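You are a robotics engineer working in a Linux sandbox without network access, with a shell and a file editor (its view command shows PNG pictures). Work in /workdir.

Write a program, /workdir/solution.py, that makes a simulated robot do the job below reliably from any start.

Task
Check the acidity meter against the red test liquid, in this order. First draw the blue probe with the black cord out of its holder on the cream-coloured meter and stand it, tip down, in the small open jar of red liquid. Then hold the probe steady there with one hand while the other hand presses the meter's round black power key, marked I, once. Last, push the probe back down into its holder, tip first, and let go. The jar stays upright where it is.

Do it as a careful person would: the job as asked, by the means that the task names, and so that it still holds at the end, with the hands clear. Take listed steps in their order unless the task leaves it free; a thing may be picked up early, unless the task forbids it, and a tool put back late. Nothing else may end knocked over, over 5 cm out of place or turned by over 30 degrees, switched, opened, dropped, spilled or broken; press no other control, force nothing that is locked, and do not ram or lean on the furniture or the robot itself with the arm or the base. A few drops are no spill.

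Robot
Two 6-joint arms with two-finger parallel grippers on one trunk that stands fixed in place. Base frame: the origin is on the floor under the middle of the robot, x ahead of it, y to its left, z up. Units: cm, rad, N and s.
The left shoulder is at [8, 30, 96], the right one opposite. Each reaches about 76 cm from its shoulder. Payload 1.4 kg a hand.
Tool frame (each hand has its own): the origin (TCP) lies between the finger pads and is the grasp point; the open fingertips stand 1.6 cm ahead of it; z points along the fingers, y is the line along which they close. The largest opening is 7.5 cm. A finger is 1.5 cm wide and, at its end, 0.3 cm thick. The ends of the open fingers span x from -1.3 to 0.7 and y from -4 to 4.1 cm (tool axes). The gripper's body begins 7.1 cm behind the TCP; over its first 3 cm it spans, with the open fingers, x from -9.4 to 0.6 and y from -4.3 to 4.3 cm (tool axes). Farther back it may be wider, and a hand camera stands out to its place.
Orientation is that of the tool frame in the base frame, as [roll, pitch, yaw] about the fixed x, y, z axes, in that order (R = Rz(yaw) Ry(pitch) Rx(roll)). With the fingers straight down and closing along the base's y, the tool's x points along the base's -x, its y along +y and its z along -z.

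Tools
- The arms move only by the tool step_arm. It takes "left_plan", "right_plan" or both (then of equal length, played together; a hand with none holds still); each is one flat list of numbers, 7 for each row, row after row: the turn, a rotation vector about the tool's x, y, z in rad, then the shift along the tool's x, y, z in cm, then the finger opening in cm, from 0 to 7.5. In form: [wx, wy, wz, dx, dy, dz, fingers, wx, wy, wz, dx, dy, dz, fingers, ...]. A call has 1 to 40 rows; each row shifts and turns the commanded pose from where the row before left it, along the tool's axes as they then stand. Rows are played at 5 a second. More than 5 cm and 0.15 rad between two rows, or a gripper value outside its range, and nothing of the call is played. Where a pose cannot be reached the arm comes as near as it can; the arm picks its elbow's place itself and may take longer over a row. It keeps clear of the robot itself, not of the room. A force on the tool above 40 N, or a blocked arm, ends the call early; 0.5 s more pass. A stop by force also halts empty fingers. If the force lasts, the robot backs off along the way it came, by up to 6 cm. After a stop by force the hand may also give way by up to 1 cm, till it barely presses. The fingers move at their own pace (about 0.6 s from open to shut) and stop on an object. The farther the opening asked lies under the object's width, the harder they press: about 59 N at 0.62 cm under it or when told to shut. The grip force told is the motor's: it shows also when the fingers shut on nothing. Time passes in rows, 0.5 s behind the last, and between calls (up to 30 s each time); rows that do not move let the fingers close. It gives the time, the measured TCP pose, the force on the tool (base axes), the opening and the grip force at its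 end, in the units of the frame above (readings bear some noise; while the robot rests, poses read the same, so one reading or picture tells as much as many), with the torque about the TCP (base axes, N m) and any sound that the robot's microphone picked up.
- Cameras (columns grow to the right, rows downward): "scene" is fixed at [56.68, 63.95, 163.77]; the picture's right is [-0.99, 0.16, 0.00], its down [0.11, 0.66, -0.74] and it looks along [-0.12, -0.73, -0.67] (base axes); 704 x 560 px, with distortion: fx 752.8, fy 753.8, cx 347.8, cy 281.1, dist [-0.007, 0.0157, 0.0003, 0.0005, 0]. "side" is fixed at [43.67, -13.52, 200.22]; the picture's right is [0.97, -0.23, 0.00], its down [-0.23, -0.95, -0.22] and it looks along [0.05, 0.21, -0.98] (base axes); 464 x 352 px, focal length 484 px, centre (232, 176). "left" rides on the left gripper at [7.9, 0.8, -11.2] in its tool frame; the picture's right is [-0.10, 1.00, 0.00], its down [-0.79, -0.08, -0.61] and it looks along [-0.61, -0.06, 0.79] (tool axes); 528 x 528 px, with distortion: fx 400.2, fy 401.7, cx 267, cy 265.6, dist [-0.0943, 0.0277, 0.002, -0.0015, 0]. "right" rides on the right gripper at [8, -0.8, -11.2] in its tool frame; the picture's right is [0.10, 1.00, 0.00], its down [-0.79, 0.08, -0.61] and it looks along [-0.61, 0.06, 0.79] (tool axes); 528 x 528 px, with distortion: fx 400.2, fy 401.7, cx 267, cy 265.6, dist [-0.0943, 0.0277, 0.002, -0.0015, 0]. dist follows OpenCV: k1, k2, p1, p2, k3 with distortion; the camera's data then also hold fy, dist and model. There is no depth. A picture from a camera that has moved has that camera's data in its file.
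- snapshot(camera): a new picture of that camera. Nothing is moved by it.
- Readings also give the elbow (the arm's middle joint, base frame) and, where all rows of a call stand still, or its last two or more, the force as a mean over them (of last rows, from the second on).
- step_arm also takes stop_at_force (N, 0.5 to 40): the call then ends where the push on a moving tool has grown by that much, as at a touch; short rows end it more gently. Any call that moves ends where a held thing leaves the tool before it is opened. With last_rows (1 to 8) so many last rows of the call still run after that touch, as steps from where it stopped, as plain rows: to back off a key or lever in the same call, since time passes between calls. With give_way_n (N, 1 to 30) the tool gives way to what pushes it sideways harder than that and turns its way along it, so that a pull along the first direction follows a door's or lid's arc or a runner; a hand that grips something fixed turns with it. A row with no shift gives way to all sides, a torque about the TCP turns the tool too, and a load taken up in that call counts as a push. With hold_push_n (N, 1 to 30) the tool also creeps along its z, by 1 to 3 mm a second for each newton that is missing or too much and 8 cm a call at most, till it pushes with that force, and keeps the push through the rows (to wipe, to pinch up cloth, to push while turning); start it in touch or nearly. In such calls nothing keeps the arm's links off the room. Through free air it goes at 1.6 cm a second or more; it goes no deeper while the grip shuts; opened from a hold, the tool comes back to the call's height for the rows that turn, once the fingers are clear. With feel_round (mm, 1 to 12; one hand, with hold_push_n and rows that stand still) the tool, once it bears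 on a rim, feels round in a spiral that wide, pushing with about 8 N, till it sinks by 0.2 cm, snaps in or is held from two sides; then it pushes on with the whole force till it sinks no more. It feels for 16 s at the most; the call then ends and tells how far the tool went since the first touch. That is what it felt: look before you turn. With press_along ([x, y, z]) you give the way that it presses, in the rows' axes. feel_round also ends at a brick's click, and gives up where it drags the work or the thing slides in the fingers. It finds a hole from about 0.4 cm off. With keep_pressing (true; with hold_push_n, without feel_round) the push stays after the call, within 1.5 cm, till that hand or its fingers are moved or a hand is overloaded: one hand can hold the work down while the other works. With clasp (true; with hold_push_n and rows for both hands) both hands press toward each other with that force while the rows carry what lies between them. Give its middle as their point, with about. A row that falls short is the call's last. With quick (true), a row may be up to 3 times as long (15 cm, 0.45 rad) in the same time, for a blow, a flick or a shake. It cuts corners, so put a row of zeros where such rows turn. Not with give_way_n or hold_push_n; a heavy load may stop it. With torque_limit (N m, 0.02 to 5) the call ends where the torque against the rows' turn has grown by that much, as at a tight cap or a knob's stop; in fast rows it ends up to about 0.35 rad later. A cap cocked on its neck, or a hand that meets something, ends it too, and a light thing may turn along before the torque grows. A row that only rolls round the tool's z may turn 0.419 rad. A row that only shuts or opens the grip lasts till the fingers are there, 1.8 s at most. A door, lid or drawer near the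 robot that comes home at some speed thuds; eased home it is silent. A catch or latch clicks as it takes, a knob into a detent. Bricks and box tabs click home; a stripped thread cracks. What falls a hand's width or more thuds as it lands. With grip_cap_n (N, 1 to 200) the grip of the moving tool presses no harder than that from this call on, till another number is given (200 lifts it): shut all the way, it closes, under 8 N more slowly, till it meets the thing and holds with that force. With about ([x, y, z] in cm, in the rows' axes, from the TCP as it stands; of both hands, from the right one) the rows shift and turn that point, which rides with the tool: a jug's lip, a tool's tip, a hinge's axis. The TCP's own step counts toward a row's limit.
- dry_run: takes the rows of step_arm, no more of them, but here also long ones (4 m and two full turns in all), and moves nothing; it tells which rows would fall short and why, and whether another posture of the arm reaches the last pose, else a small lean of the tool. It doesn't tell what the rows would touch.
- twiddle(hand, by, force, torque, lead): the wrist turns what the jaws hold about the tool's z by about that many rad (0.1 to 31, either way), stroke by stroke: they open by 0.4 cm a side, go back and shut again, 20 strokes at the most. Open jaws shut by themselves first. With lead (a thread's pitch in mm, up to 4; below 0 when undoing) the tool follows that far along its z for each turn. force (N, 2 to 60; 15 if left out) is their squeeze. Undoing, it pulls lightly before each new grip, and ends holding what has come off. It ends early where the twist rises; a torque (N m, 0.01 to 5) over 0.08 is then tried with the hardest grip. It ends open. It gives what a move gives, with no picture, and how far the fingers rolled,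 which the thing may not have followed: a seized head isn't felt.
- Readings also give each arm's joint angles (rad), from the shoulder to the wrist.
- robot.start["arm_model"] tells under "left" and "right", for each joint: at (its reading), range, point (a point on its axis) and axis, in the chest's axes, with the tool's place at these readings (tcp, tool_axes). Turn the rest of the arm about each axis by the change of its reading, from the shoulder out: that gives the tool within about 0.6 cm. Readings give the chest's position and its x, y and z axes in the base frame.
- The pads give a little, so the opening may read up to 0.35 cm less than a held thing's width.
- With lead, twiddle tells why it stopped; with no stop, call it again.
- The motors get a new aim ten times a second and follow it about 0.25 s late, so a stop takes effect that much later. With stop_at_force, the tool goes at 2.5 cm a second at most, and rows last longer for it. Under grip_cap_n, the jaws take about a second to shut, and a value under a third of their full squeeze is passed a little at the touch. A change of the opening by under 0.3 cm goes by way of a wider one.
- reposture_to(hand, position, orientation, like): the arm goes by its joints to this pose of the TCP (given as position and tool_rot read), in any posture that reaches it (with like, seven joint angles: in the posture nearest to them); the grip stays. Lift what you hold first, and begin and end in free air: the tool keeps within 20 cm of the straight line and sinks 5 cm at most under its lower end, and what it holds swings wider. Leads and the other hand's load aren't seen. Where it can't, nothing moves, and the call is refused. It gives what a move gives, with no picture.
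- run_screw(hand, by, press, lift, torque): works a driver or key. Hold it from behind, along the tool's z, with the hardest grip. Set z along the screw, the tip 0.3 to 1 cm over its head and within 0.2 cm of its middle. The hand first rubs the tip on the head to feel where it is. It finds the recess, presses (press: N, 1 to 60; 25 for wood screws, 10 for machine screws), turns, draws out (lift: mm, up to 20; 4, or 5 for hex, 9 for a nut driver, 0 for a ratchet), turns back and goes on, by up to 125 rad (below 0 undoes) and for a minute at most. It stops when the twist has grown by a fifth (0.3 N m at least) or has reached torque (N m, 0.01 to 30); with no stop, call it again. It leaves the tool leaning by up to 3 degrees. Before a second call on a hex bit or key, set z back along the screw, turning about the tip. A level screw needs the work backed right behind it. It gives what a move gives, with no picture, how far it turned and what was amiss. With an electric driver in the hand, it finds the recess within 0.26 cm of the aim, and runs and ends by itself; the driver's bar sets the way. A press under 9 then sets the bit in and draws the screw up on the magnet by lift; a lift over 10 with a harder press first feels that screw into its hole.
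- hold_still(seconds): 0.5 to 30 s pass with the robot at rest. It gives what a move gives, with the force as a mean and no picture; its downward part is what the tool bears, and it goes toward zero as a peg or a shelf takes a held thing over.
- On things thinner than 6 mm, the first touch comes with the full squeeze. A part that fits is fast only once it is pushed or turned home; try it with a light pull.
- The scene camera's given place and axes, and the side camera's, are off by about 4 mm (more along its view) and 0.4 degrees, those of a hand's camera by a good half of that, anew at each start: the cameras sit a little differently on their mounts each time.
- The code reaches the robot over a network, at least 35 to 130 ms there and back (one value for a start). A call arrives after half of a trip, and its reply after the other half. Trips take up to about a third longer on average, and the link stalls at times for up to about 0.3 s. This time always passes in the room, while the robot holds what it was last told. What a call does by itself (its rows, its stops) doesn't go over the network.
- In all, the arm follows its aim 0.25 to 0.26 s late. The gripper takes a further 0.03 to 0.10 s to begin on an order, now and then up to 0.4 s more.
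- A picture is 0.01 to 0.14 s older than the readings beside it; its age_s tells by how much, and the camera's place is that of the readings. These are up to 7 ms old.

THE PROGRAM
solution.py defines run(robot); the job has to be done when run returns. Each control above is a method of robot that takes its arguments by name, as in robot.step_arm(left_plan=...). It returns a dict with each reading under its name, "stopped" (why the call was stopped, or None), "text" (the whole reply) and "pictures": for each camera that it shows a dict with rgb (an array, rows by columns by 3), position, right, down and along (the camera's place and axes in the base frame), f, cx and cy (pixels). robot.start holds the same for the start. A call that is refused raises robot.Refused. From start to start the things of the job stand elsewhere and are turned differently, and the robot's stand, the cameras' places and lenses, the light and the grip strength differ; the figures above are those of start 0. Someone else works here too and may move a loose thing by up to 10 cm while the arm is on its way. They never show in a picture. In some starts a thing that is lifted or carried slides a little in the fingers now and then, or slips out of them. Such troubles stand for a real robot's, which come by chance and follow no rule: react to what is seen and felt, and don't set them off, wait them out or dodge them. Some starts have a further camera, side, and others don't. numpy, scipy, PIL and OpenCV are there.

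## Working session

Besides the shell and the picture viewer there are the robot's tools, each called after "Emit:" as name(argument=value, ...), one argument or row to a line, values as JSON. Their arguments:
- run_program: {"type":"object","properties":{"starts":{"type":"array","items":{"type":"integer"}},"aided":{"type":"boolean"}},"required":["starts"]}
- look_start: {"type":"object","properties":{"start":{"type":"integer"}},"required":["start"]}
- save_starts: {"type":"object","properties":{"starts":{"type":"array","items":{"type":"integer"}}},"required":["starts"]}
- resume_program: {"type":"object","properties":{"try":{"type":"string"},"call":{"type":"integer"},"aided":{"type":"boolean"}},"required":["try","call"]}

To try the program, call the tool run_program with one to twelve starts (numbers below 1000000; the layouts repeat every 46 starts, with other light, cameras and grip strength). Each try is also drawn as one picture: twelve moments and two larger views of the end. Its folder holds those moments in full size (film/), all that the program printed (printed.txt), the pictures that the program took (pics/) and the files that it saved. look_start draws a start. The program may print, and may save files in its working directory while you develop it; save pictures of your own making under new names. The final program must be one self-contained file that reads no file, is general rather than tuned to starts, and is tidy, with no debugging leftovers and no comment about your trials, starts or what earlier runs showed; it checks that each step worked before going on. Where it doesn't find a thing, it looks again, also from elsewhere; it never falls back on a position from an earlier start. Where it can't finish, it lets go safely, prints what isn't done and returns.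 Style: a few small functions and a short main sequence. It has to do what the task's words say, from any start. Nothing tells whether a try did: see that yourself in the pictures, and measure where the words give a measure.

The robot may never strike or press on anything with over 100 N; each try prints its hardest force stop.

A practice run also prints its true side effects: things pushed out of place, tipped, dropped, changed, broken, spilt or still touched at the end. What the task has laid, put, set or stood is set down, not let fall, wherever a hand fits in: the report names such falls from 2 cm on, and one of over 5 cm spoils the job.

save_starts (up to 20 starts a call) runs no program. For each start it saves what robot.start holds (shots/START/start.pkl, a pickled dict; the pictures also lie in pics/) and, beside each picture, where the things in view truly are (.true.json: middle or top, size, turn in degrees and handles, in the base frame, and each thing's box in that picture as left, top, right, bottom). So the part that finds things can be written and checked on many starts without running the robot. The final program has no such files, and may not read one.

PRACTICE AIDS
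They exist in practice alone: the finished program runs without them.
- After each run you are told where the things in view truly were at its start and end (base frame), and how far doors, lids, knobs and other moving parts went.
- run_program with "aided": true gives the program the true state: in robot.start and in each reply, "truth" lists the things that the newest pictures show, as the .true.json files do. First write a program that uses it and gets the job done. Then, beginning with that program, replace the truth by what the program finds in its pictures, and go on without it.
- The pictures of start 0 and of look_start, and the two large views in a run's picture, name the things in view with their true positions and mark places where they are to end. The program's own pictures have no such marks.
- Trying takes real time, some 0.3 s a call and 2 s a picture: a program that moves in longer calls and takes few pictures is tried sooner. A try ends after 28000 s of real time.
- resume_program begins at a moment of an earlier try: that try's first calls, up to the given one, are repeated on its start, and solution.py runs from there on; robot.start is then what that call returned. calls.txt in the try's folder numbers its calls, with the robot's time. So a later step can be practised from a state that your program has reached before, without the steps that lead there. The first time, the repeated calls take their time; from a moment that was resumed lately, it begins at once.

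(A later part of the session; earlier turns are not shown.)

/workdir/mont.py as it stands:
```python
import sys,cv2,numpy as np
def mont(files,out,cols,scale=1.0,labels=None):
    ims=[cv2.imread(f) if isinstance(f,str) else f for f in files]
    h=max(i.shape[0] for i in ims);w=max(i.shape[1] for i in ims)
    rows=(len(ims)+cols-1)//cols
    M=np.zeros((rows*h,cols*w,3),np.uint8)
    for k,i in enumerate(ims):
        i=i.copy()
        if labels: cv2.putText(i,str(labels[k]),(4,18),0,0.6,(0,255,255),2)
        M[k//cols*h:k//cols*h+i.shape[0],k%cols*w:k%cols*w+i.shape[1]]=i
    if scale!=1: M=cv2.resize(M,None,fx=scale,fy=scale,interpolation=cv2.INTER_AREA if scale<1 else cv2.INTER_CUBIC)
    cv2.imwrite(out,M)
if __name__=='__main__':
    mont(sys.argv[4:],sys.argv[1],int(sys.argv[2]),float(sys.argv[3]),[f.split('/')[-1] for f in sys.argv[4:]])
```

```bash
cd /workdir; cat src/c_arm.py src/z_debug.py
```

```text
# ---------------------------------------------------------------- one arm

LOWEST = np.array([-2.5, -1.53, 0.34, -1.53, -1.53, -2.05])
HIGHEST = np.array([2.5, 2.05, 3.05, 1.53, 1.53, 2.05])
FRICTION = np.radians([0.15, 0.55, 0.45, 0.4, 0.22, 0.15])  # by this the joints trail their command
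UPPER, FORE, CRANK = 26.4, np.hypot(6, 24.5), np.arctan2(6, 24.5)
WIDE, AJAR = 7.5, 4.5

# Balls (x, y, z, radius) that stand for a finger, the hand's body and the forearm.
FINGER_BALLS = np.array([(0.2, 0.2, 1, 0.8), (-0.7, 0.3, -0.7, 1.5), (-1.6, 0.5, -3, 2.3),
                         (-1.8, 0.3, -5.8, 2.6), (-6.5, 0.3, -5.8, 2.9)])
HAND_BALLS = np.array([(x, y, -7.5, 2.8) for x in (-2, -7) for y in (-2, 2)]
                      + [(-4.4, 0, z, 3.4) for z in (-11.5, -15, -18)] + [(-10.5, 0, -16.6, 4)]
                      + [(x, 0, -11.8, 1.3) for x in (1, 3.2, 5.3)])
FOREARM_BALLS = np.array([(0, 0, 0, 5), (-6, 0, 6, 4), (-6, 0, 12, 3.5), (-6, 0, 18, 3.5), (-6, 0, 24.5, 4.5)])
PROBE_BALLS = np.array([(0, 0, z, 0.6) for z in (0.6, 3, 6, 9)] + [(0, 0, z, 1.3) for z in (11.5, 14, 17)])


def pitched(pitch):
    """A hand that points along x and down by pitch, its camera below it."""
    return about(Y, np.pi / 2 + pitch)


def place_balls(pose, balls):
    centres = apply(pose, balls[:, :3])
    return np.concatenate([centres, np.broadcast_to(balls[:, 3:], centres.shape[:-1] + (1,))], -1)


class Arm:
    """Kinematics, calibration and motion of one arm. Joint angles are as the motors read them."""

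    def __init__(self, robot, name, side):
        self.robot, self.name, self.side = robot, name, side
        self.base = np.array([6, 30 * side, 96.0])
        self.bias, self.sightings = np.zeros(9), []  # errors of the six joints and of the base
        self.opening, self.held = WIDE, None  # held: the probe's pose in the tool frame
        self.read(robot.start)
        self.sent, self.aim = self.reading, self.q
        self.mount = self.given_mount = np.linalg.inv(self.reading) @ View(robot.start['pictures'][name], 0).pose
        self.home = self.joints(frame((24, 40 * side, 115)) @ about(Z, 0.3 * side) @ pitched(1.0))[0]

    def read(self, reply):
        axes = Rotation.from_euler('xyz', reply[self.name + '_tool_rot']).as_matrix()
        self.gap = reply[self.name + '_opening']
        self.note(frame(reply[self.name + '_position'], axes))

    def note(self, reading):
        self.reading, self.q = reading, self.joints(reading, np.zeros(9))[0]

    def links(self, q=None, bias=None):
        """Poses of the forearm and the tool."""
        bias = self.bias if bias is None else bias
        a = np.moveaxis((self.q if q is None else q) + bias[:6], -1, 0)
        forearm = (frame(self.base + bias[6:]) @ about(Z, a[0]) @ frame(2 * X) @ about(Y, a[1])
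                   @ frame(UPPER * Z) @ about(Y, a[2]))
        return forearm, (forearm @ frame((-6, 0, 24.5)) @ about(Y, a[3]) @ frame(7.4 * Z)
                         @ about(X, a[4]) @ about(Z, a[5]) @ frame((4.4, 0, 16.63)))

    def tool(self, q=None, bias=None):
        return self.links(q, bias)[1]

    def joints(self, tool, bias=None):
        """Joint angles for tool poses, and the reach to spare in cm (negative where out of reach)."""
        bias = self.bias if bias is None else bias
        x, y, z = np.moveaxis(apply(tool, (-4.4, 0, -16.63)) - self.base - bias[6:], -1, 0)
        swing = np.arctan2(y, x)
        m = about(Z, -swing) @ tool
        slope = (np.arctan2(m[..., 0, 2], m[..., 2, 2]) + 1.5) % (2 * np.pi) - 1.5
        r, z = np.hypot(x, y) - 2 - 7.4 * np.sin(slope), z - 7.4 * np.cos(slope)
        bend = np.arccos(np.clip((r * r + z * z - UPPER ** 2 - FORE ** 2) / (2 * UPPER * FORE), -1, 1))
        bend = np.maximum(bend, LOWEST[2] + bias[2] - CRANK)
        lift = np.arctan2(r, z) - np.arctan2(FORE * np.sin(bend), UPPER + FORE * np.cos(bend))
        q = np.stack([swing, lift, bend + CRANK, slope - lift - bend - CRANK, -np.arcsin(m[..., 1, 2].clip(-1, 1)),
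                      np.arctan2(m[..., 1, 0], m[..., 1, 1])], -1) - bias[:6]
        free = np.minimum(np.delete(q - LOWEST, 2, -1).min(-1), (HIGHEST - q).min(-1))
        return q, np.minimum(UPPER + FORE - 0.1 - np.hypot(r, z), 15 * free)

    def heading(self, place):
        return np.arctan2(*(place - self.base)[1::-1])

    def balls(self, q=None, laden=False):
        forearm, tool = self.links(q)
        finger = FINGER_BALLS + (0, self.opening / 2 if self.held is None else 0.75, 0, 0)
        hand = [finger, finger * (1, -1, 1, 1), HAND_BALLS]
        if laden and self.held is not None:
            hand.append(place_balls(self.held, PROBE_BALLS[:4]))
        hand.append([(8, 0.8 * self.side, -11.7, 1.75)])
        return np.concatenate([place_balls(forearm, FOREARM_BALLS), place_balls(tool, np.vstack(hand))], -2)

    def calibrate(self, camera, marks):
        """Refit the arm's errors, given where its camera truly is now, as judged by these marks."""
        self.sightings.append((self.q, apply(np.linalg.inv(camera), marks)))
        q, seen = map(np.array, zip(*self.sightings))
        weights = np.r_[np.full(len(q) - 1, 2.0), 5.0][:, None, None]

        def misses(bias):
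            errors = weights * (apply(self.tool(q, bias) @ self.mount, seen) - marks)
            return np.r_[errors.ravel(), bias[:6] / 0.04, bias[6:] / (0.8, 0.8, 0.4)]
        self.bias = least_squares(misses, self.bias).x

    def play(self, path, rest=2, **options):
        """Follow joint angles row by row, each joint commanded ahead by its friction."""
        lag, last, rows = np.clip(self.aim - self.q, -3 * FRICTION, 3 * FRICTION), self.q, []
        for q in path:
            way = np.sign(q - last) * (abs(q - last) > 0.001)
            lag, last = np.where(way, way * np.maximum(way * lag, FRICTION), lag), np.where(way, q, last)
            self.aim = np.clip(q + lag, LOWEST - 0.02, HIGHEST)
            pose = self.tool(self.aim, np.zeros(9))
            step, self.sent = np.linalg.inv(self.sent) @ pose, pose
            rows.append(np.r_[Rotation.from_matrix(step[:3, :3]).as_rotvec(), step[:3, 3], self.opening])
        rows += [np.r_[np.zeros(6), self.opening]] * rest
        for k in range(0, len(rows), 40):
            reply = self.robot.step_arm(**{self.name + '_plan': np.ravel(rows[k:k + 40]).tolist()}, **options)
            self.read(reply)
            if reply['stopped'] or 'out of reach' in reply['text']:
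                self.sent, self.aim = self.reading, self.q
                raise Trouble(f"the {self.name} arm was stopped: {reply['stopped'] or 'out of reach'}")
        return reply

    def follow(self, path, pace):
        """Go smoothly from here through joint angles, at about pace cm a row."""
        path = np.vstack([self.q, path])
        steps = np.diff(path, axis=0)
        moved = np.linalg.norm(np.diff(self.tool(path)[:, :3, 3], axis=0), axis=1)
        way = np.r_[0, np.cumsum(np.maximum(moved, 35 * np.linalg.norm(steps, axis=1)) + 1e-6)]
        times = (1 - np.cos(np.linspace(0, np.pi, int(1.6 * way[-1] / pace) + 3)[1:])) / 2 * way[-1]
        return self.play(np.column_stack([np.interp(times, way, joint) for joint in path.T]))

    def glide(self, goal, pace=1.2):
        """Go straight to a tool pose."""
        here = self.tool()
        step = np.linalg.inv(here) @ goal
        x = np.r_[step[:3, 3], Rotation.from_matrix(step[:3, :3]).as_rotvec()]
        return self.follow(self.joints(here @ nudge(np.outer(np.linspace(0, 1, 9)[1:], x)))[0], pace)

    def settle(self, goal, point=(0, 0, 0), within=0.15):
        """Work off the joints' lag till a point of the tool is at its goal."""
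        for _ in range(4):
            if np.linalg.norm(apply(self.tool() - goal, point)) > within:
                self.play([self.joints(goal)[0]])

    def fingers(self, opening):
        self.opening = opening
        self.play([], rest=6, grip_cap_n=35)


# ================================================================ practice logging
import pickle, time, traceback, functools
np.set_printoptions(precision=2, suppress=True, linewidth=200)
_log = open('log.txt', 'w'); _S = dict(depth=0, truth={}, O=None, cell=None, t=0, n=0, fits=[])
def LOG(*a): print(f"{_S['n']:3d} {_S['t']:5.0f}", '  ' * _S['depth'], *a, file=_log, flush=True)
class Proxy:
    def __init__(s, r): s.r = r; s.start = r.start; s.note(r.start)
    def note(s, rep):
        _S['t'] = rep.get('time_s', _S['t'])
        for t in rep.get('truth') or []:
            _S['truth'][t['name']] = t
            if _S['O'] is None and t['name'] == 'meter probe': _S['O'] = np.array(t['centre']) * (1, 1, 0) + (0, 0, 90)
        for l in rep.get('text', '').split('\n'):
            if any(w in l.lower() for w in ('sound', 'click', 'thud', 'beep', 'reach', 'stop', 'left the', 'slip', 'clear of')): LOG('TEXT', l[:300])
    def __getattr__(s, k):
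        def f(*a, **kw):
            _S['n'] += 1; rep = getattr(s.r, k)(*a, **kw); s.note(rep); return rep
        return f
def _rel(p): return p - _S['cell'].meter[:3, 3] if _S['cell'].meter is not None else p
def _true(n):
    t = _S['truth'].get(n)
    return '' if t is None or _S['O'] is None else f"TRUE {np.array(t['centre']) - _S['O']} tilt {t.get('tilt')}"
def _wrap(owner, name, after=None, show=True):
    f = owner[name] if isinstance(owner, dict) else getattr(owner, name)
    @functools.wraps(f)
    def g(*a, **kw):
        if show: LOG(name, *[x.name for x in a if isinstance(x, Arm)])
        _S['depth'] += show
        try: r = f(*a, **kw)
        except Trouble as e:
            if not getattr(e, 'told', 0): LOG('TROUBLE', e); e.told = 1
            raise
        finally: _S['depth'] -= show
        if after: after(r, *a, **kw)
        return r
    owner.__setitem__(name, g) if isinstance(owner, dict) else setattr(owner, name, g)
def _located(r, views, shape, *a, **kw):
    if shape is PROBE and len(views) > 1: LOG('probe', _rel(apply(r[0], 7.5 * Z)), 'tip', _rel(r[0][:3, 3]), 'tilt', round(np.degrees(np.arccos(min(1, r[0][2, 2]))), 1), r[1], _true('meter probe'))
    if shape is FINGERS: LOG('fingers', r[1])
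    _S['share'] = r[1]
    if shape is JAR: _S['jshare'] = r[1]
def _yp(t): return np.degrees(Rotation.from_matrix(t[:3, :3]).as_euler('ZYZ')).round() - (0, 90, 0)
def _cal(r, arm, cam, marks):
    LOG('calib', arm.name, _S['share'], 'before', _S['pre'], np.degrees(arm.bias[:6]).round(1), arm.bias[6:])
_c0 = Arm.calibrate
def _c1(arm, cam, marks):
    _S['pre'] = apply(arm.tool() @ arm.mount @ np.linalg.inv(cam), marks.mean(0)) - marks.mean(0); _c0(arm, cam, marks)
Arm.calibrate = _c1
def _played(r, arm, path, *a, **kw):
    if len(path): LOG('  play', arm.name[0], len(path), _rel(arm.tool()[:3, 3]), _yp(arm.tool()), 'err', (arm.tool() - arm.tool(path[-1]))[:3, 3], 'lag', np.degrees(arm.aim - arm.q).round(1), 'gap', arm.gap)
    else: LOG('  gap', arm.name[0], arm.gap)
_G = globals()
for _n in ('survey choose_carrier take let_go draw stand_in_jar change_hands press_key lift_from_jar put_back see_held rescue pick_up stow').split():
    if _n in _G: _wrap(_G, _n)
_wrap(_G, 'locate', _located, False)
_wrap(_G, 'find_jar', lambda r, *a: LOG('jar', None if r is None else _rel(r[:3, 3])[:2], _S.get('jshare'), _true('red buffer jar')), False)
_wrap(Cell, '__init__', lambda r, c, *a: _S.update(cell=c), False)
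_wrap(Cell, 'choose', lambda r, c, arm, *a, **k: LOG('  choose', arm.name[0], r[1], 'cost', round(r[2], 1), 'gap', c.clearance(arm, arm.joints(r[0])[0], False).min().round(1), 'spare', arm.joints(r[0])[1].min().round(1)), False)
_wrap(Cell, 'watch'); _wrap(Arm, 'calibrate', _cal, False); _wrap(Arm, 'play', _played, False)
_run = run
def run(robot):
    try: _run(Proxy(robot))
    except Exception as e:
        LOG(traceback.format_exc()); print('EXC', repr(e)[:200])
```

```bash
cd /workdir; cat src/d_job.py
```

```text
# ---------------------------------------------------------------- the work cell

# Boxes (least and greatest corner, in the meter's frame) that the arms keep out of: the bench, the meter
# and its holder, and room for what stands to the right, to the left and behind.
KEEP_OUT = np.array([[(-41, -150, -50), (90, 150, 0)], [(-1, -1, 0), (1, 1, HOLDER_RIM)],
                     [(-7, -13, 0), (7, -2, 3.3)], [(-2.5, -13, 0), (7, -2, 5.2)], [(1.5, -13, 0), (7, -2, 7)],
                     [(-11, -90, 0), (90, -18.5, 11)], [(-10, -90, 0), (90, -25, 20)],
                     [(-22, -90, 0), (90, -38, 30)], [(-35, -90, 0), (90, -50, 36)],
                     [(-11, 9, 0), (90, 90, 6)], [(-27, 38, 0), (90, 90, 10)], [(9, -90, 0), (90, 90, 25)]])
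JAR_BALLS = np.array([(0, 0, z, 2.6) for z in (1.5, 3.7, 5.9)])


class Cell:
    """What is known of the bench, and moves of the arms that keep clear of it."""

    def __init__(self, robot):
        self.robot, self.left, self.right = robot, Arm(robot, 'left', 1), Arm(robot, 'right', -1)
        self.meter = self.jar = self.probe = None  # probe: its pose while no hand holds it
        self.fixed = {name: None for name in ('scene', 'side') if name in robot.start['pictures']}

    def other(self, arm):
        return self.right if arm is self.left else self.left

    def clearance(self, arm, q, travelling):
        """The gap round each ball of an arm. The probe counts only while the arm travels."""
        balls, near = arm.balls(q, travelling), [self.other(arm).balls(laden=True) + (0, 0, 0, 0.7)]
        if self.jar is not None:
            near.append(place_balls(self.jar, JAR_BALLS))
        if travelling and self.probe is not None:
            near.append(place_balls(self.probe, PROBE_BALLS))
        near, centres = np.vstack(near), balls[..., :3].reshape(-1, 3)
        local, gaps = apply(np.linalg.inv(self.meter), centres), (cdist(centres, near[:, :3]) - near[:, 3]).min(1)
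        for low, high in KEEP_OUT:
            gaps = np.minimum(gaps, np.linalg.norm(local - local.clip(low, high), axis=1))
        return gaps.reshape(balls.shape[:-1]) - balls[..., 3]

    def choose(self, arm, poses, spread, wish=lambda x: 0, travelling=False):
        """The offsets x within +-spread whose tool poses(x) are best reached and clear, and their cost."""
        def rate(x):
            q, spare = arm.joints(poses(x))
            gaps = self.clearance(arm, q, travelling)
            tight = (np.maximum(0, 3.5 + 1.5 * travelling - gaps) ** 2).sum(-1) + 8 * np.maximum(0, 1.5 - spare) ** 2
            barred = np.maximum(0, np.maximum(0.4 - gaps.min(-1), -spare)).max(-1)
            return tight.max(-1) + 300 * barred + 2 * ((x / spread) ** 2).sum(-1) + wish(x), barred
        spread = np.array(spread) + 1e-6
        x = search(lambda x: rate(x)[0], spread, 400, 5)
        cost, barred = rate(x[None])
        if barred[0] > 0.2:
            raise Trouble(f'the {arm.name} arm has no room there')
        return poses(x[None])[0], x, cost[0]

    def travel(self, arm, goal):
        """Go to joint angles by a curve that keeps clear of everything."""
        t = np.linspace(0, 1, 21)[1:, None]
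        bulges = np.hstack([t * (1 - t) ** 2, t ** 2 * (1 - t)]) * 6.75

        def path(x):
            return np.clip(arm.q + t * (goal - arm.q) + bulges @ x.reshape(-1, 2, 6), LOWEST, HIGHEST)

        def cost(x):
            gaps = self.clearance(arm, path(x), True)
            return (np.maximum(0, 4 - gaps) ** 3).sum((1, 2)) + 60 * (x ** 2).sum(1)
        x = np.zeros((1, 12))
        if cost(x)[0] > 5:
            x = search(cost, np.array([0.3, 0.5, 0.5, 0.5, 0.3, 0.2] * 2), 200, 5)[None]
        gaps = self.clearance(arm, np.vstack([arm.q, path(x)[0]]), True).min(-1)
        if gaps.min() < min(0.3, gaps[0] - 0.2, gaps[-1] - 0.2):
            raise Trouble(f'the {arm.name} arm finds no free way')
        arm.follow(path(x)[0], 4 if arm.held is None else 2.5)

    def go(self, arm, tool):
        self.travel(arm, arm.joints(tool)[0])

    def rest(self, arm):
        if abs(arm.q - arm.home).max() > 0.1:
            self.travel(arm, arm.home)

    def watch(self, arm, points, aside=0.0):
        """Bring a hand's camera to where it sees the points; `aside` asks for another direction."""
        if arm.opening != WIDE:
            arm.fingers(WIDE)
        middle, far = points.mean(0), self.other(arm).balls()

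        def poses(x):
            eye = (frame(middle) @ about(Z, arm.heading(middle) + x[:, 0]) @ about(Y, 0.45 + x[:, 1])
                   @ frame(np.outer(-28 - x[:, 2], X)))
            return (eye @ about(Z, x[:, 3]) @ pitched(0.35 + x[:, 4]) @ frame(-arm.mount[:3, 3]))[:, None]

        def unseen(x):
            tool = poses(x)[:, 0]
            into = np.linalg.inv(tool @ arm.mount)
            rays, own = apply(into, points), arm.balls(arm.joints(tool)[0])[:, :-4]
            balls = np.concatenate([own, np.broadcast_to(far, (len(x),) + far.shape)], 1)
            centres = apply(into, balls[..., :3])
            along = np.einsum('npi,nbi->npb', unit(rays), centres).clip(0, np.linalg.norm(rays, axis=2)[..., None])
            miss = np.linalg.norm(along[..., None] * unit(rays)[:, :, None] - centres[:, None], axis=3)
            hidden = (balls[:, None, :, 3] + 0.3 - miss).max(2).clip(0, 1)
            outside = ((abs(rays[..., :2]).max(2) / rays[..., 2].clip(1) - 0.56) * 8).clip(0, 3)
            return 40 * (hidden + outside).mean(1) + 15 * (x[:, 0] - aside) ** 2 * bool(aside)
        self.go(arm, self.choose(arm, poses, [1.0, 0.4, 12, 0.4, 0.3], unseen, travelling=True)[0][0])

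    def hand_view(self, arm):
        """A picture from a hand. Where it shows the meter, the arm is calibrated by it."""
        view, first = View(self.robot.snapshot(camera=arm.name)['pictures'][arm.name], 0.2), not arm.sightings
        arm.note(view.pose @ np.linalg.inv(arm.given_mount))
        view.pose = arm.tool() @ arm.mount
        if first:
            tool, (share,) = locate([view], FINGERS, arm.tool(), [0.8, 0.8, 0.8, 0, 0, 0])
            if share > 0.6:
                arm.mount = np.linalg.inv(tool) @ view.pose
        if self.meter is not None and register(view, self.meter, *((2.5, 0.11) if first else (0.6, 0.025))):
            arm.calibrate(view.pose, apply(self.meter, CASE))
        return view

    def fixed_views(self):
        views = []
        for name, known in self.fixed.items():
            view = View(self.robot.snapshot(camera=name)['pictures'][name], 0.7)
            if known is not None:
                view.pose, view.doubt = known, 0.12
            elif self.meter is not None and register(view, self.meter, 1.2, 0.016):
                self.fixed[name] = view.pose
            views.append(view)
        return views

    def look(self, *arms):
        """New pictures from the fixed cameras and these hands; the jar's place is kept up to date."""
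        views = [self.hand_view(arm) for arm in arms] + self.fixed_views()
        if self.jar is not None:
            jar = find_jar(views, self.jar, 12)
            self.jar_seen, self.jar = jar is not None, self.jar if jar is None else jar
        return views


# ---------------------------------------------------------------- the steps

def find_meter(views):
    fits = []
    for view in views:
        rough = locate([view], PROBE, frame((70, 0, BENCH + HOLDER_FLOOR)), [20, 35, 0, 0, 0, 0], count=20000)[0]
        fits.append(locate([view], METER, rough @ frame(-HOLDER_FLOOR * Z), [2, 2, 0, 0, 0, 1.0]))
        fits.append(locate([view], METER, frame((70, 0, BENCH)), [20, 35, 0, 0, 0, 0.8], -7 * Y, 40000))
    meter, (share,) = max(fits, key=lambda fit: fit[1][0])
    return meter if share > 0.5 else None


def survey(cell):
    """Find the meter and the jar, and calibrate both arms on the meter."""
    for arm in (cell.left, cell.right):
        rise = max(0, BENCH + 12 - arm.reading[2, 3])
        arm.follow([arm.joints(frame((-0.3 * rise, 0, rise)) @ arm.reading)[0], arm.home], 4)
    cell.meter = find_meter(cell.fixed_views())
    if cell.meter is None:
        raise Trouble('the meter is not to be seen')
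    cell.probe = cell.meter @ frame(HOLDER_FLOOR * Z)
    cell.jar = find_jar(cell.fixed_views(), cell.meter @ frame(-22 * X), 32)
    if cell.jar is None:
        raise Trouble('the jar is not to be seen')
    for arm in (cell.left, cell.right):
        for aside in (-0.3, 0.3):
            cell.watch(arm, apply(cell.meter, np.vstack([CASE, DISPLAY])), aside)
            cell.hand_view(arm)
        if not arm.sightings:
            raise Trouble(f'the {arm.name} camera does not find the meter')
        cell.rest(arm)


def grip(spin, pitch, depth):
    """The tool's pose on the probe's cap, in the probe's frame; depth: the cap's place along the fingers."""
    return about(Z, spin) @ frame(GRIP * Z) @ pitched(pitch) @ frame(np.multiply.outer(-depth, Z))


def holder_path(cell, arm, spin, lean, depths):
    """Probe poses at depths in the holder. It leans towards the arm by a share of the holder's play."""
    inside = np.maximum(depths, 0) / 2
    tilt = abs(lean[:, None]) * np.minimum(0.16, 0.22 / (inside + 0.01))
    return (frame(cell.meter[:3, 3] + np.outer(HOLDER_RIM - inside, Z)) @ about(Z, arm.heading(cell.meter[:3, 3]))
            @ about(Y, -tilt) @ about(Z, spin[:, None]) @ frame(np.outer(inside - depths, Z)))


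DEPTHS = np.array([-1.0, 0.3, 1.8, 3.5, 5.3, HOLDER_RIM - HOLDER_FLOOR])


def choose_carrier(cell):
    """The hand that takes the probe out and back, and its grip. The left is best: the key is on the right."""
    options = []
    for arm, handicap in ((cell.left, 0), (cell.right, 14)):
        def poses(x):
            return holder_path(cell, arm, x[:, 0], x[:, 1], DEPTHS) @ grip(0, 0.2 + x[:, 2], 0.3 + x[:, 3])[:, None]
        try:
            _, x, cost = cell.choose(arm, poses, [0.6, 1, 0.45, 0.6])
            options.append((cost + handicap, arm, (0.2 + x[2], 0.3 + x[3])))
        except Trouble:
            pass
    if not options:
        raise Trouble('the holder is out of reach')
    return min(options, key=lambda option: option[0])[1:]


def see_probe(views, guess, spread, pivot):
    """The probe's pose, from at least two pictures."""
    pose, shares = locate(views, PROBE, guess, spread, pivot * Z, 6000)
    if np.sort(shares)[-2] < 0.15 or shares.max() < 0.25:
        raise Trouble('the probe is not to be seen')
    return pose


def see_held(cell, arm):
    """Measure how the probe lies in the hand."""
    views = cell.look(arm, cell.other(arm))
    if arm.gap < 0.7:
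        raise Trouble('the probe is not in the hand')
    pose = see_probe(views, arm.tool() @ arm.held, [1.2, 0.8, 2.5, 0.15, 0.35, 0], GRIP)
    arm.held = np.linalg.inv(arm.tool()) @ pose
    return pose


def take(cell, arm, style):
    """Grasp the standing probe by its cap."""
    def plan():
        axis = cell.probe[:3, 2]
        probe = frame(cell.probe[:3, 3]) @ turn(unit(np.cross(Z, axis)) * np.arccos(axis[2].clip(-1, 1)))

        def poses(x):
            held = grip(arm.heading(probe[:3, 3]) + x[:, 0], *style)
            return (probe @ held)[:, None] @ frame(np.outer([-6, -3, 0], Z))
        return cell.choose(arm, poses, [1.0])[0]
    arm.fingers(AJAR)
    cell.go(arm, plan()[0])
    views = cell.look(arm, cell.other(arm))
    views[0].doubt = 0.03
    cell.probe = see_probe(views, cell.probe, [1, 1, 0.6, 0.1, 0.1, 0], 4)
    _, near, on = plan()
    for pose in (near, on):
        arm.glide(pose)
        arm.settle(pose)
    arm.fingers(0)
    if not 1.0 < arm.gap < 1.8:
        raise Trouble('the fingers missed the probe')
    arm.held, cell.probe = np.linalg.inv(grip(0, *style)), None


def let_go(cell, arm):
    cell.probe, arm.held = arm.tool() @ arm.held, None
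    arm.fingers(AJAR)
    arm.glide(arm.tool() @ frame(-8 * Z))


def draw(cell, arm):
    """Draw the probe up out of its holder."""
    forward = (arm.tool() @ arm.held)[:3, 0]
    spin = np.arctan2(forward[1], forward[0]) - arm.heading(cell.meter[:3, 3])
    path = cell.choose(arm, lambda x: holder_path(cell, arm, spin + x[:, 0], x[:, 1], DEPTHS[::-1])
                       @ np.linalg.inv(arm.held), [0, 1])[0]
    arm.follow(arm.joints(path[1:])[0], 1.0)
    arm.settle(path[-1], within=0.4)
    if see_held(cell, arm)[2, 3] < BENCH + HOLDER_RIM + 0.2:
        raise Trouble('the probe has not come out of its holder')


def jar_path(cell, arm, heights):
    """Tool poses that hold the probe in the jar's middle, its tip at these heights."""
    def poses(x):
        stand = (frame(cell.jar[:3, 3] + 3.5 * Z) @ about(Z, arm.heading(cell.jar[:3, 3]) + x[:, 0])
                 @ about(Y, x[:, 1]) @ frame(-3.5 * Z) @ np.linalg.inv(arm.held))
        return frame(np.outer(heights, Z)) @ stand[:, None]
    return cell.choose(arm, poses, [1.0, 0.18])[0]


def mast(place, top):
    """Points up a column, for a camera to keep in sight."""
    return place + np.array([(x, y, z) for z in np.linspace(0, top, 4) for x, y in ((1, 1), (-1, -1))])


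def stand_in_jar(cell, arm):
    """Carry the probe over the jar and lower it to the jar's floor."""
    helper, heights = cell.other(arm), (JAR_RIM + 2, 5, JAR_FLOOR - 0.3)
    for _ in range(5):
        place = cell.jar[:3, 3]
        if np.linalg.norm((arm.tool() @ arm.held)[:2, 3] - place[:2]) > 3:
            cell.rest(helper)
        over = jar_path(cell, arm, heights)[0]
        cell.go(arm, over)
        arm.settle(over, arm.held[:3, 3], 0.3)
        cell.watch(helper, mast(place, 15))
        tip = see_held(cell, arm)[:3, 3]
        if cell.jar_seen and np.linalg.norm((tip - cell.jar[:3, 3])[:2]) < 1.5:
            break
    else:
        raise Trouble('the probe does not come over the jar')
    over, halfway, down = jar_path(cell, arm, heights)
    arm.settle(over, arm.held[:3, 3], 0.25)
    arm.glide(halfway)
    arm.glide(down, 0.8)
    check_in_jar(cell, see_held(cell, arm))


def check_in_jar(cell, probe):
    tip = probe[:3, 3] - cell.jar[:3, 3]
    if np.hypot(*tip[:2]) > 2 or tip[2] > 1.6:
        raise Trouble('the probe does not stand in the jar')


def change_hands(cell, giver, taker, style):
    """Leave the probe standing in the jar and take it with the other hand."""
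    let_go(cell, giver)
    cell.probe = see_probe(cell.look(giver, taker), cell.jar @ frame(JAR_FLOOR * Z), [1, 1, 0.4, 0.45, 0.45, 0], 3.5)
    check_in_jar(cell, cell.probe)
    take(cell, taker, style)
    over, down = jar_path(cell, taker, (JAR_FLOOR + 0.5, JAR_FLOOR - 0.2))
    taker.glide(over, 0.7)


def press_key(cell, arm):
    key = cell.meter @ FACE
    cell.watch(arm, apply(cell.meter, np.vstack([CASE, DISPLAY])))
    before = cell.hand_view(arm)
    arm.fingers(0)
    corners = np.array([(x, y, 1.7) for x in (-0.2, 0.75) for y in (-0.2, 0.2)])

    def poses(x, heights=(5, 2)):
        hand = about(Z, arm.heading(key[:3, 3]) + x[:, 0]) @ pitched(0.75 + x[:, 1]) @ about(Z, x[:, 2])
        ends = apply(hand, corners)
        lowest = np.exp(-ends @ key[:3, 2] / 0.1)[..., None]
        touch = frame(key[:3, 3] - (ends * lowest).sum(1) / lowest.sum(1)) @ hand
        return frame(np.outer(heights, key[:3, 2])) @ touch[:, None]
    (far, near), x, _ = cell.choose(arm, lambda x: poses(x, (5, 2, 0.9)), [0.9, 0.45, 0.9])[0][:2], None, None
    cell.go(arm, far)
    cell.hand_view(arm)
    arm.glide(near)
    arm.settle(near, 1.7 * Z, 0.1)
    for h in (1, 0.5, 0, -0.4, -0.8, -1.2, -1.6, -2, -2.4):
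        reply = arm.play([arm.joints(frame((h - 2) * key[:3, 2]) @ near)[0]])
        LOG('press', h, apply(np.linalg.inv(key) @ arm.tool(), (0.75, 0, 1.7)), reply['right_contact_force'], [l for l in reply['text'].split('\n') if not l.startswith(('left', 'right', 'chest', 'time'))])
        if h in (0, -2.4):
            cell.look(arm)
    arm.glide(far)
    cell.watch(arm, apply(cell.meter, np.vstack([CASE, DISPLAY])))
    cell.look(arm)


def lift_from_jar(cell, arm):
    tip = (arm.tool() @ arm.held)[:3, 3]
    arm.glide(frame((BENCH + JAR_RIM + 2.5 - tip[2]) * Z) @ arm.tool())


def put_back(cell, arm):
    """Carry the probe to its holder and push it down in."""
    helper, holder = cell.other(arm), cell.meter[:3, 3]

    def plan():
        return cell.choose(arm, lambda x: holder_path(cell, arm, x[:, 0], x[:, 1], DEPTHS)
                           @ np.linalg.inv(arm.held), [0.5, 1])[0]
    cell.rest(helper)
    over = plan()[0]
    cell.go(arm, frame(0.5 * Z) @ over)
    cell.watch(helper, np.vstack([apply(cell.meter, CASE), mast(holder + 8 * Z, 8)]))
    for _ in range(3):
        see_held(cell, arm)
        path = plan()
        arm.glide(path[0])
        arm.settle(path[0], arm.held[:3, 3], 0.1)
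        see_held(cell, arm)
        break
    path = plan()
    for pose in path[:3]:
        arm.glide(pose, 0.5)
        LOG('insert', apply(arm.tool(), arm.held[:3, 3]) - holder)
    arm.follow(arm.joints(path[3:])[0], 0.8)
    arm.glide(frame(-0.4 * Z) @ path[-1])
    see_held(cell, arm)
    let_go(cell, arm)
    cell.rest(arm)
    cell.rest(helper)


def run(robot):
    cell = Cell(robot)
    survey(cell)
    carrier, style = choose_carrier(cell)
    cell.watch(cell.other(carrier), np.vstack([apply(cell.meter, CASE), mast(cell.meter[:3, 3] + 8 * Z, 8)]), 0.4 * carrier.side)
    take(cell, carrier, style)
    draw(cell, carrier)
    stand_in_jar(cell, carrier)
    if carrier is cell.right:
        change_hands(cell, cell.right, cell.left, (0.2, 0.3))
    press_key(cell, cell.right)
    if carrier is cell.right:
        cell.watch(cell.right, mast(cell.jar[:3, 3], 13))
        change_hands(cell, cell.left, cell.right, style)
    lift_from_jar(cell, carrier)
    put_back(cell, carrier)
```

```bash
cd /workdir; ls runs; ls runs/010_start0 runs/010_start0/pics | head -120; cat t3.py util.py
```

```text
004_start0
005_start0
006_start0
006_start3
006_start31
006_start4
007_start12
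008_start12
009_start0
009_start4
010_start0
010_start4
runs/010_start0:
calls.txt
film
film.png
log.txt
pics
printed.txt
solution.py

runs/010_start0/pics:
000_left.json
000_left.png
000_right.json
000_right.png
000_scene.json
000_scene.png
000_side.json
000_side.png
004_scene.json
004_scene.png
005_side.json
005_side.png
006_scene.json
006_scene.png
007_side.json
007_side.png
010_left.json
010_left.png
012_left.json
012_left.png
017_right.json
017_right.png
019_right.json
019_right.png
027_left.json
027_left.png
028_right.json
028_right.png
029_scene.json
029_scene.png
030_side.json
030_side.png
044_left.json
044_left.png
045_right.json
045_right.png
046_scene.json
046_scene.png
047_side.json
047_side.png
056_left.json
056_left.png
057_right.json
057_right.png
058_scene.json
058_scene.png
059_side.json
059_side.png
067_left.json
067_left.png
068_right.json
068_right.png
069_scene.json
069_scene.png
070_side.json
070_side.png
072_right.json
072_right.png
076_right.json
076_right.png
085_right.json
085_right.png
086_scene.json
086_scene.png
087_side.json
087_side.png
094_right.json
094_right.png
095_scene.json
095_scene.png
096_side.json
096_side.png
101_right.json
101_right.png
102_scene.json
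102_scene.png
103_side.json
103_side.png
111_left.json
111_left.png
112_right.json
112_right.png
113_scene.json
113_scene.png
114_side.json
114_side.png
120_left.json
120_left.png
121_right.json
121_right.png
122_scene.json
122_scene.png
123_side.json
123_side.png
130_left.json
130_left.png
131_right.json
131_right.png
132_scene.json
132_scene.png
133_side.json
133_side.png
import sys,time,pickle
exec(open('src/a_head.py').read()+open('src/b_vision.py').read())
from util import load,crop
from mont import mont
np.set_printoptions(precision=2,suppress=True,linewidth=160)
def show(v,pic,shape,pose,c,r=45,sc=4,tone=True):
    u=v.project(pose,np.array([c],float))[0];M=np.array([[sc,0,sc*(r-u[0])],[0,sc,sc*(r-u[1])]])
    im=np.ascontiguousarray(pic['rgb'][...,::-1]) if not tone else np.dstack([np.clip(v.tones[shape[1]]*2,0,255).astype('u1')]*3)
    im=cv2.warpAffine(im,M,(int(2*r*sc),)*2,flags=cv2.INTER_CUBIC)
    P,N,_=v.edges(shape,pose)
    for a,b in zip(v.project(pose,P),v.project(pose,P+.15*N)):
        a=(a-u+r)*sc;b=(b-u+r)*sc;cv2.line(im,tuple(a.astype(int)),tuple(b.astype(int)),(0,255,0),1)
    return im
if __name__=='__main__':
  ims=[]
  for s in (0,5,8,9,16,24,32,40):
    d,T=load(s);v=View(d['pictures']['scene'],.5);J=frame(np.array(T['red buffer jar']['centre'])*[1,1,0]+[0,0,90])
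    ims+=[show(v,d['pictures']['scene'],JAR,J,(0,0,2),35,4,t) for t in(0,1)]
    u=v.project(J,np.array([[0,0,1.5],[0,0,3.8],[6,0,0]])).round().astype(int);rgb=d['pictures']['scene']['rgb']
    c=v.project(frame(T['red screw cap']['centre']),np.array([[0,0,.7]])).round().astype(int)[0]
    print(s,[rgb[b,a] for a,b in u],rgb[min(c[1],559),min(c[0],703)])
  L=pickle.load(open('runs/008_start12/log.pkl','rb'))
  for l in [l for l in L if l['cam']=='left'][-4:]:
    v=View(l['pic'],.5);ims+=[show(v,l['pic'],JAR,frame((48.4,2.9,90)),(0,0,2),70,2,t) for t in(0,1)]
  mont(ims,'m.png',6)
import json,pickle,glob,numpy as np,cv2
def load(s):
    d=pickle.load(open(f'shots/{s}/start.pkl','rb'))
    T={}
    for f in glob.glob(f'shots/{s}/pics/*.true.json'):
        for t in json.load(open(f))['things']: T[t['name']]=t
    return d,T
def proj(c,P):
    P=np.atleast_2d(np.array(P,float))-np.array(c['position'])
    z=P@np.array(c['along']);x=P@np.array(c['right'])/z;y=P@np.array(c['down'])/z
    k1,k2,p1,p2,k3=c.get('dist',[0]*5)
    r=x*x+y*y;g=1+k1*r+k2*r*r+k3*r**3
    xd=x*g+2*p1*x*y+p2*(r+2*x*x);yd=y*g+p1*(r+2*y*y)+2*p2*x*y
    return np.c_[c['cx']+c['f']*xd,c['cy']+c.get('fy',c['f'])*yd]
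def crop(c,P,r,sc):
    u,v=proj(c,P)[0]
    M=np.array([[sc,0,sc*(r-u)],[0,sc,sc*(r-v)]])
    return cv2.warpAffine(np.ascontiguousarray(c['rgb'][...,::-1]),M,(int(2*r*sc),int(2*r*sc)),flags=cv2.INTER_CUBIC)
```

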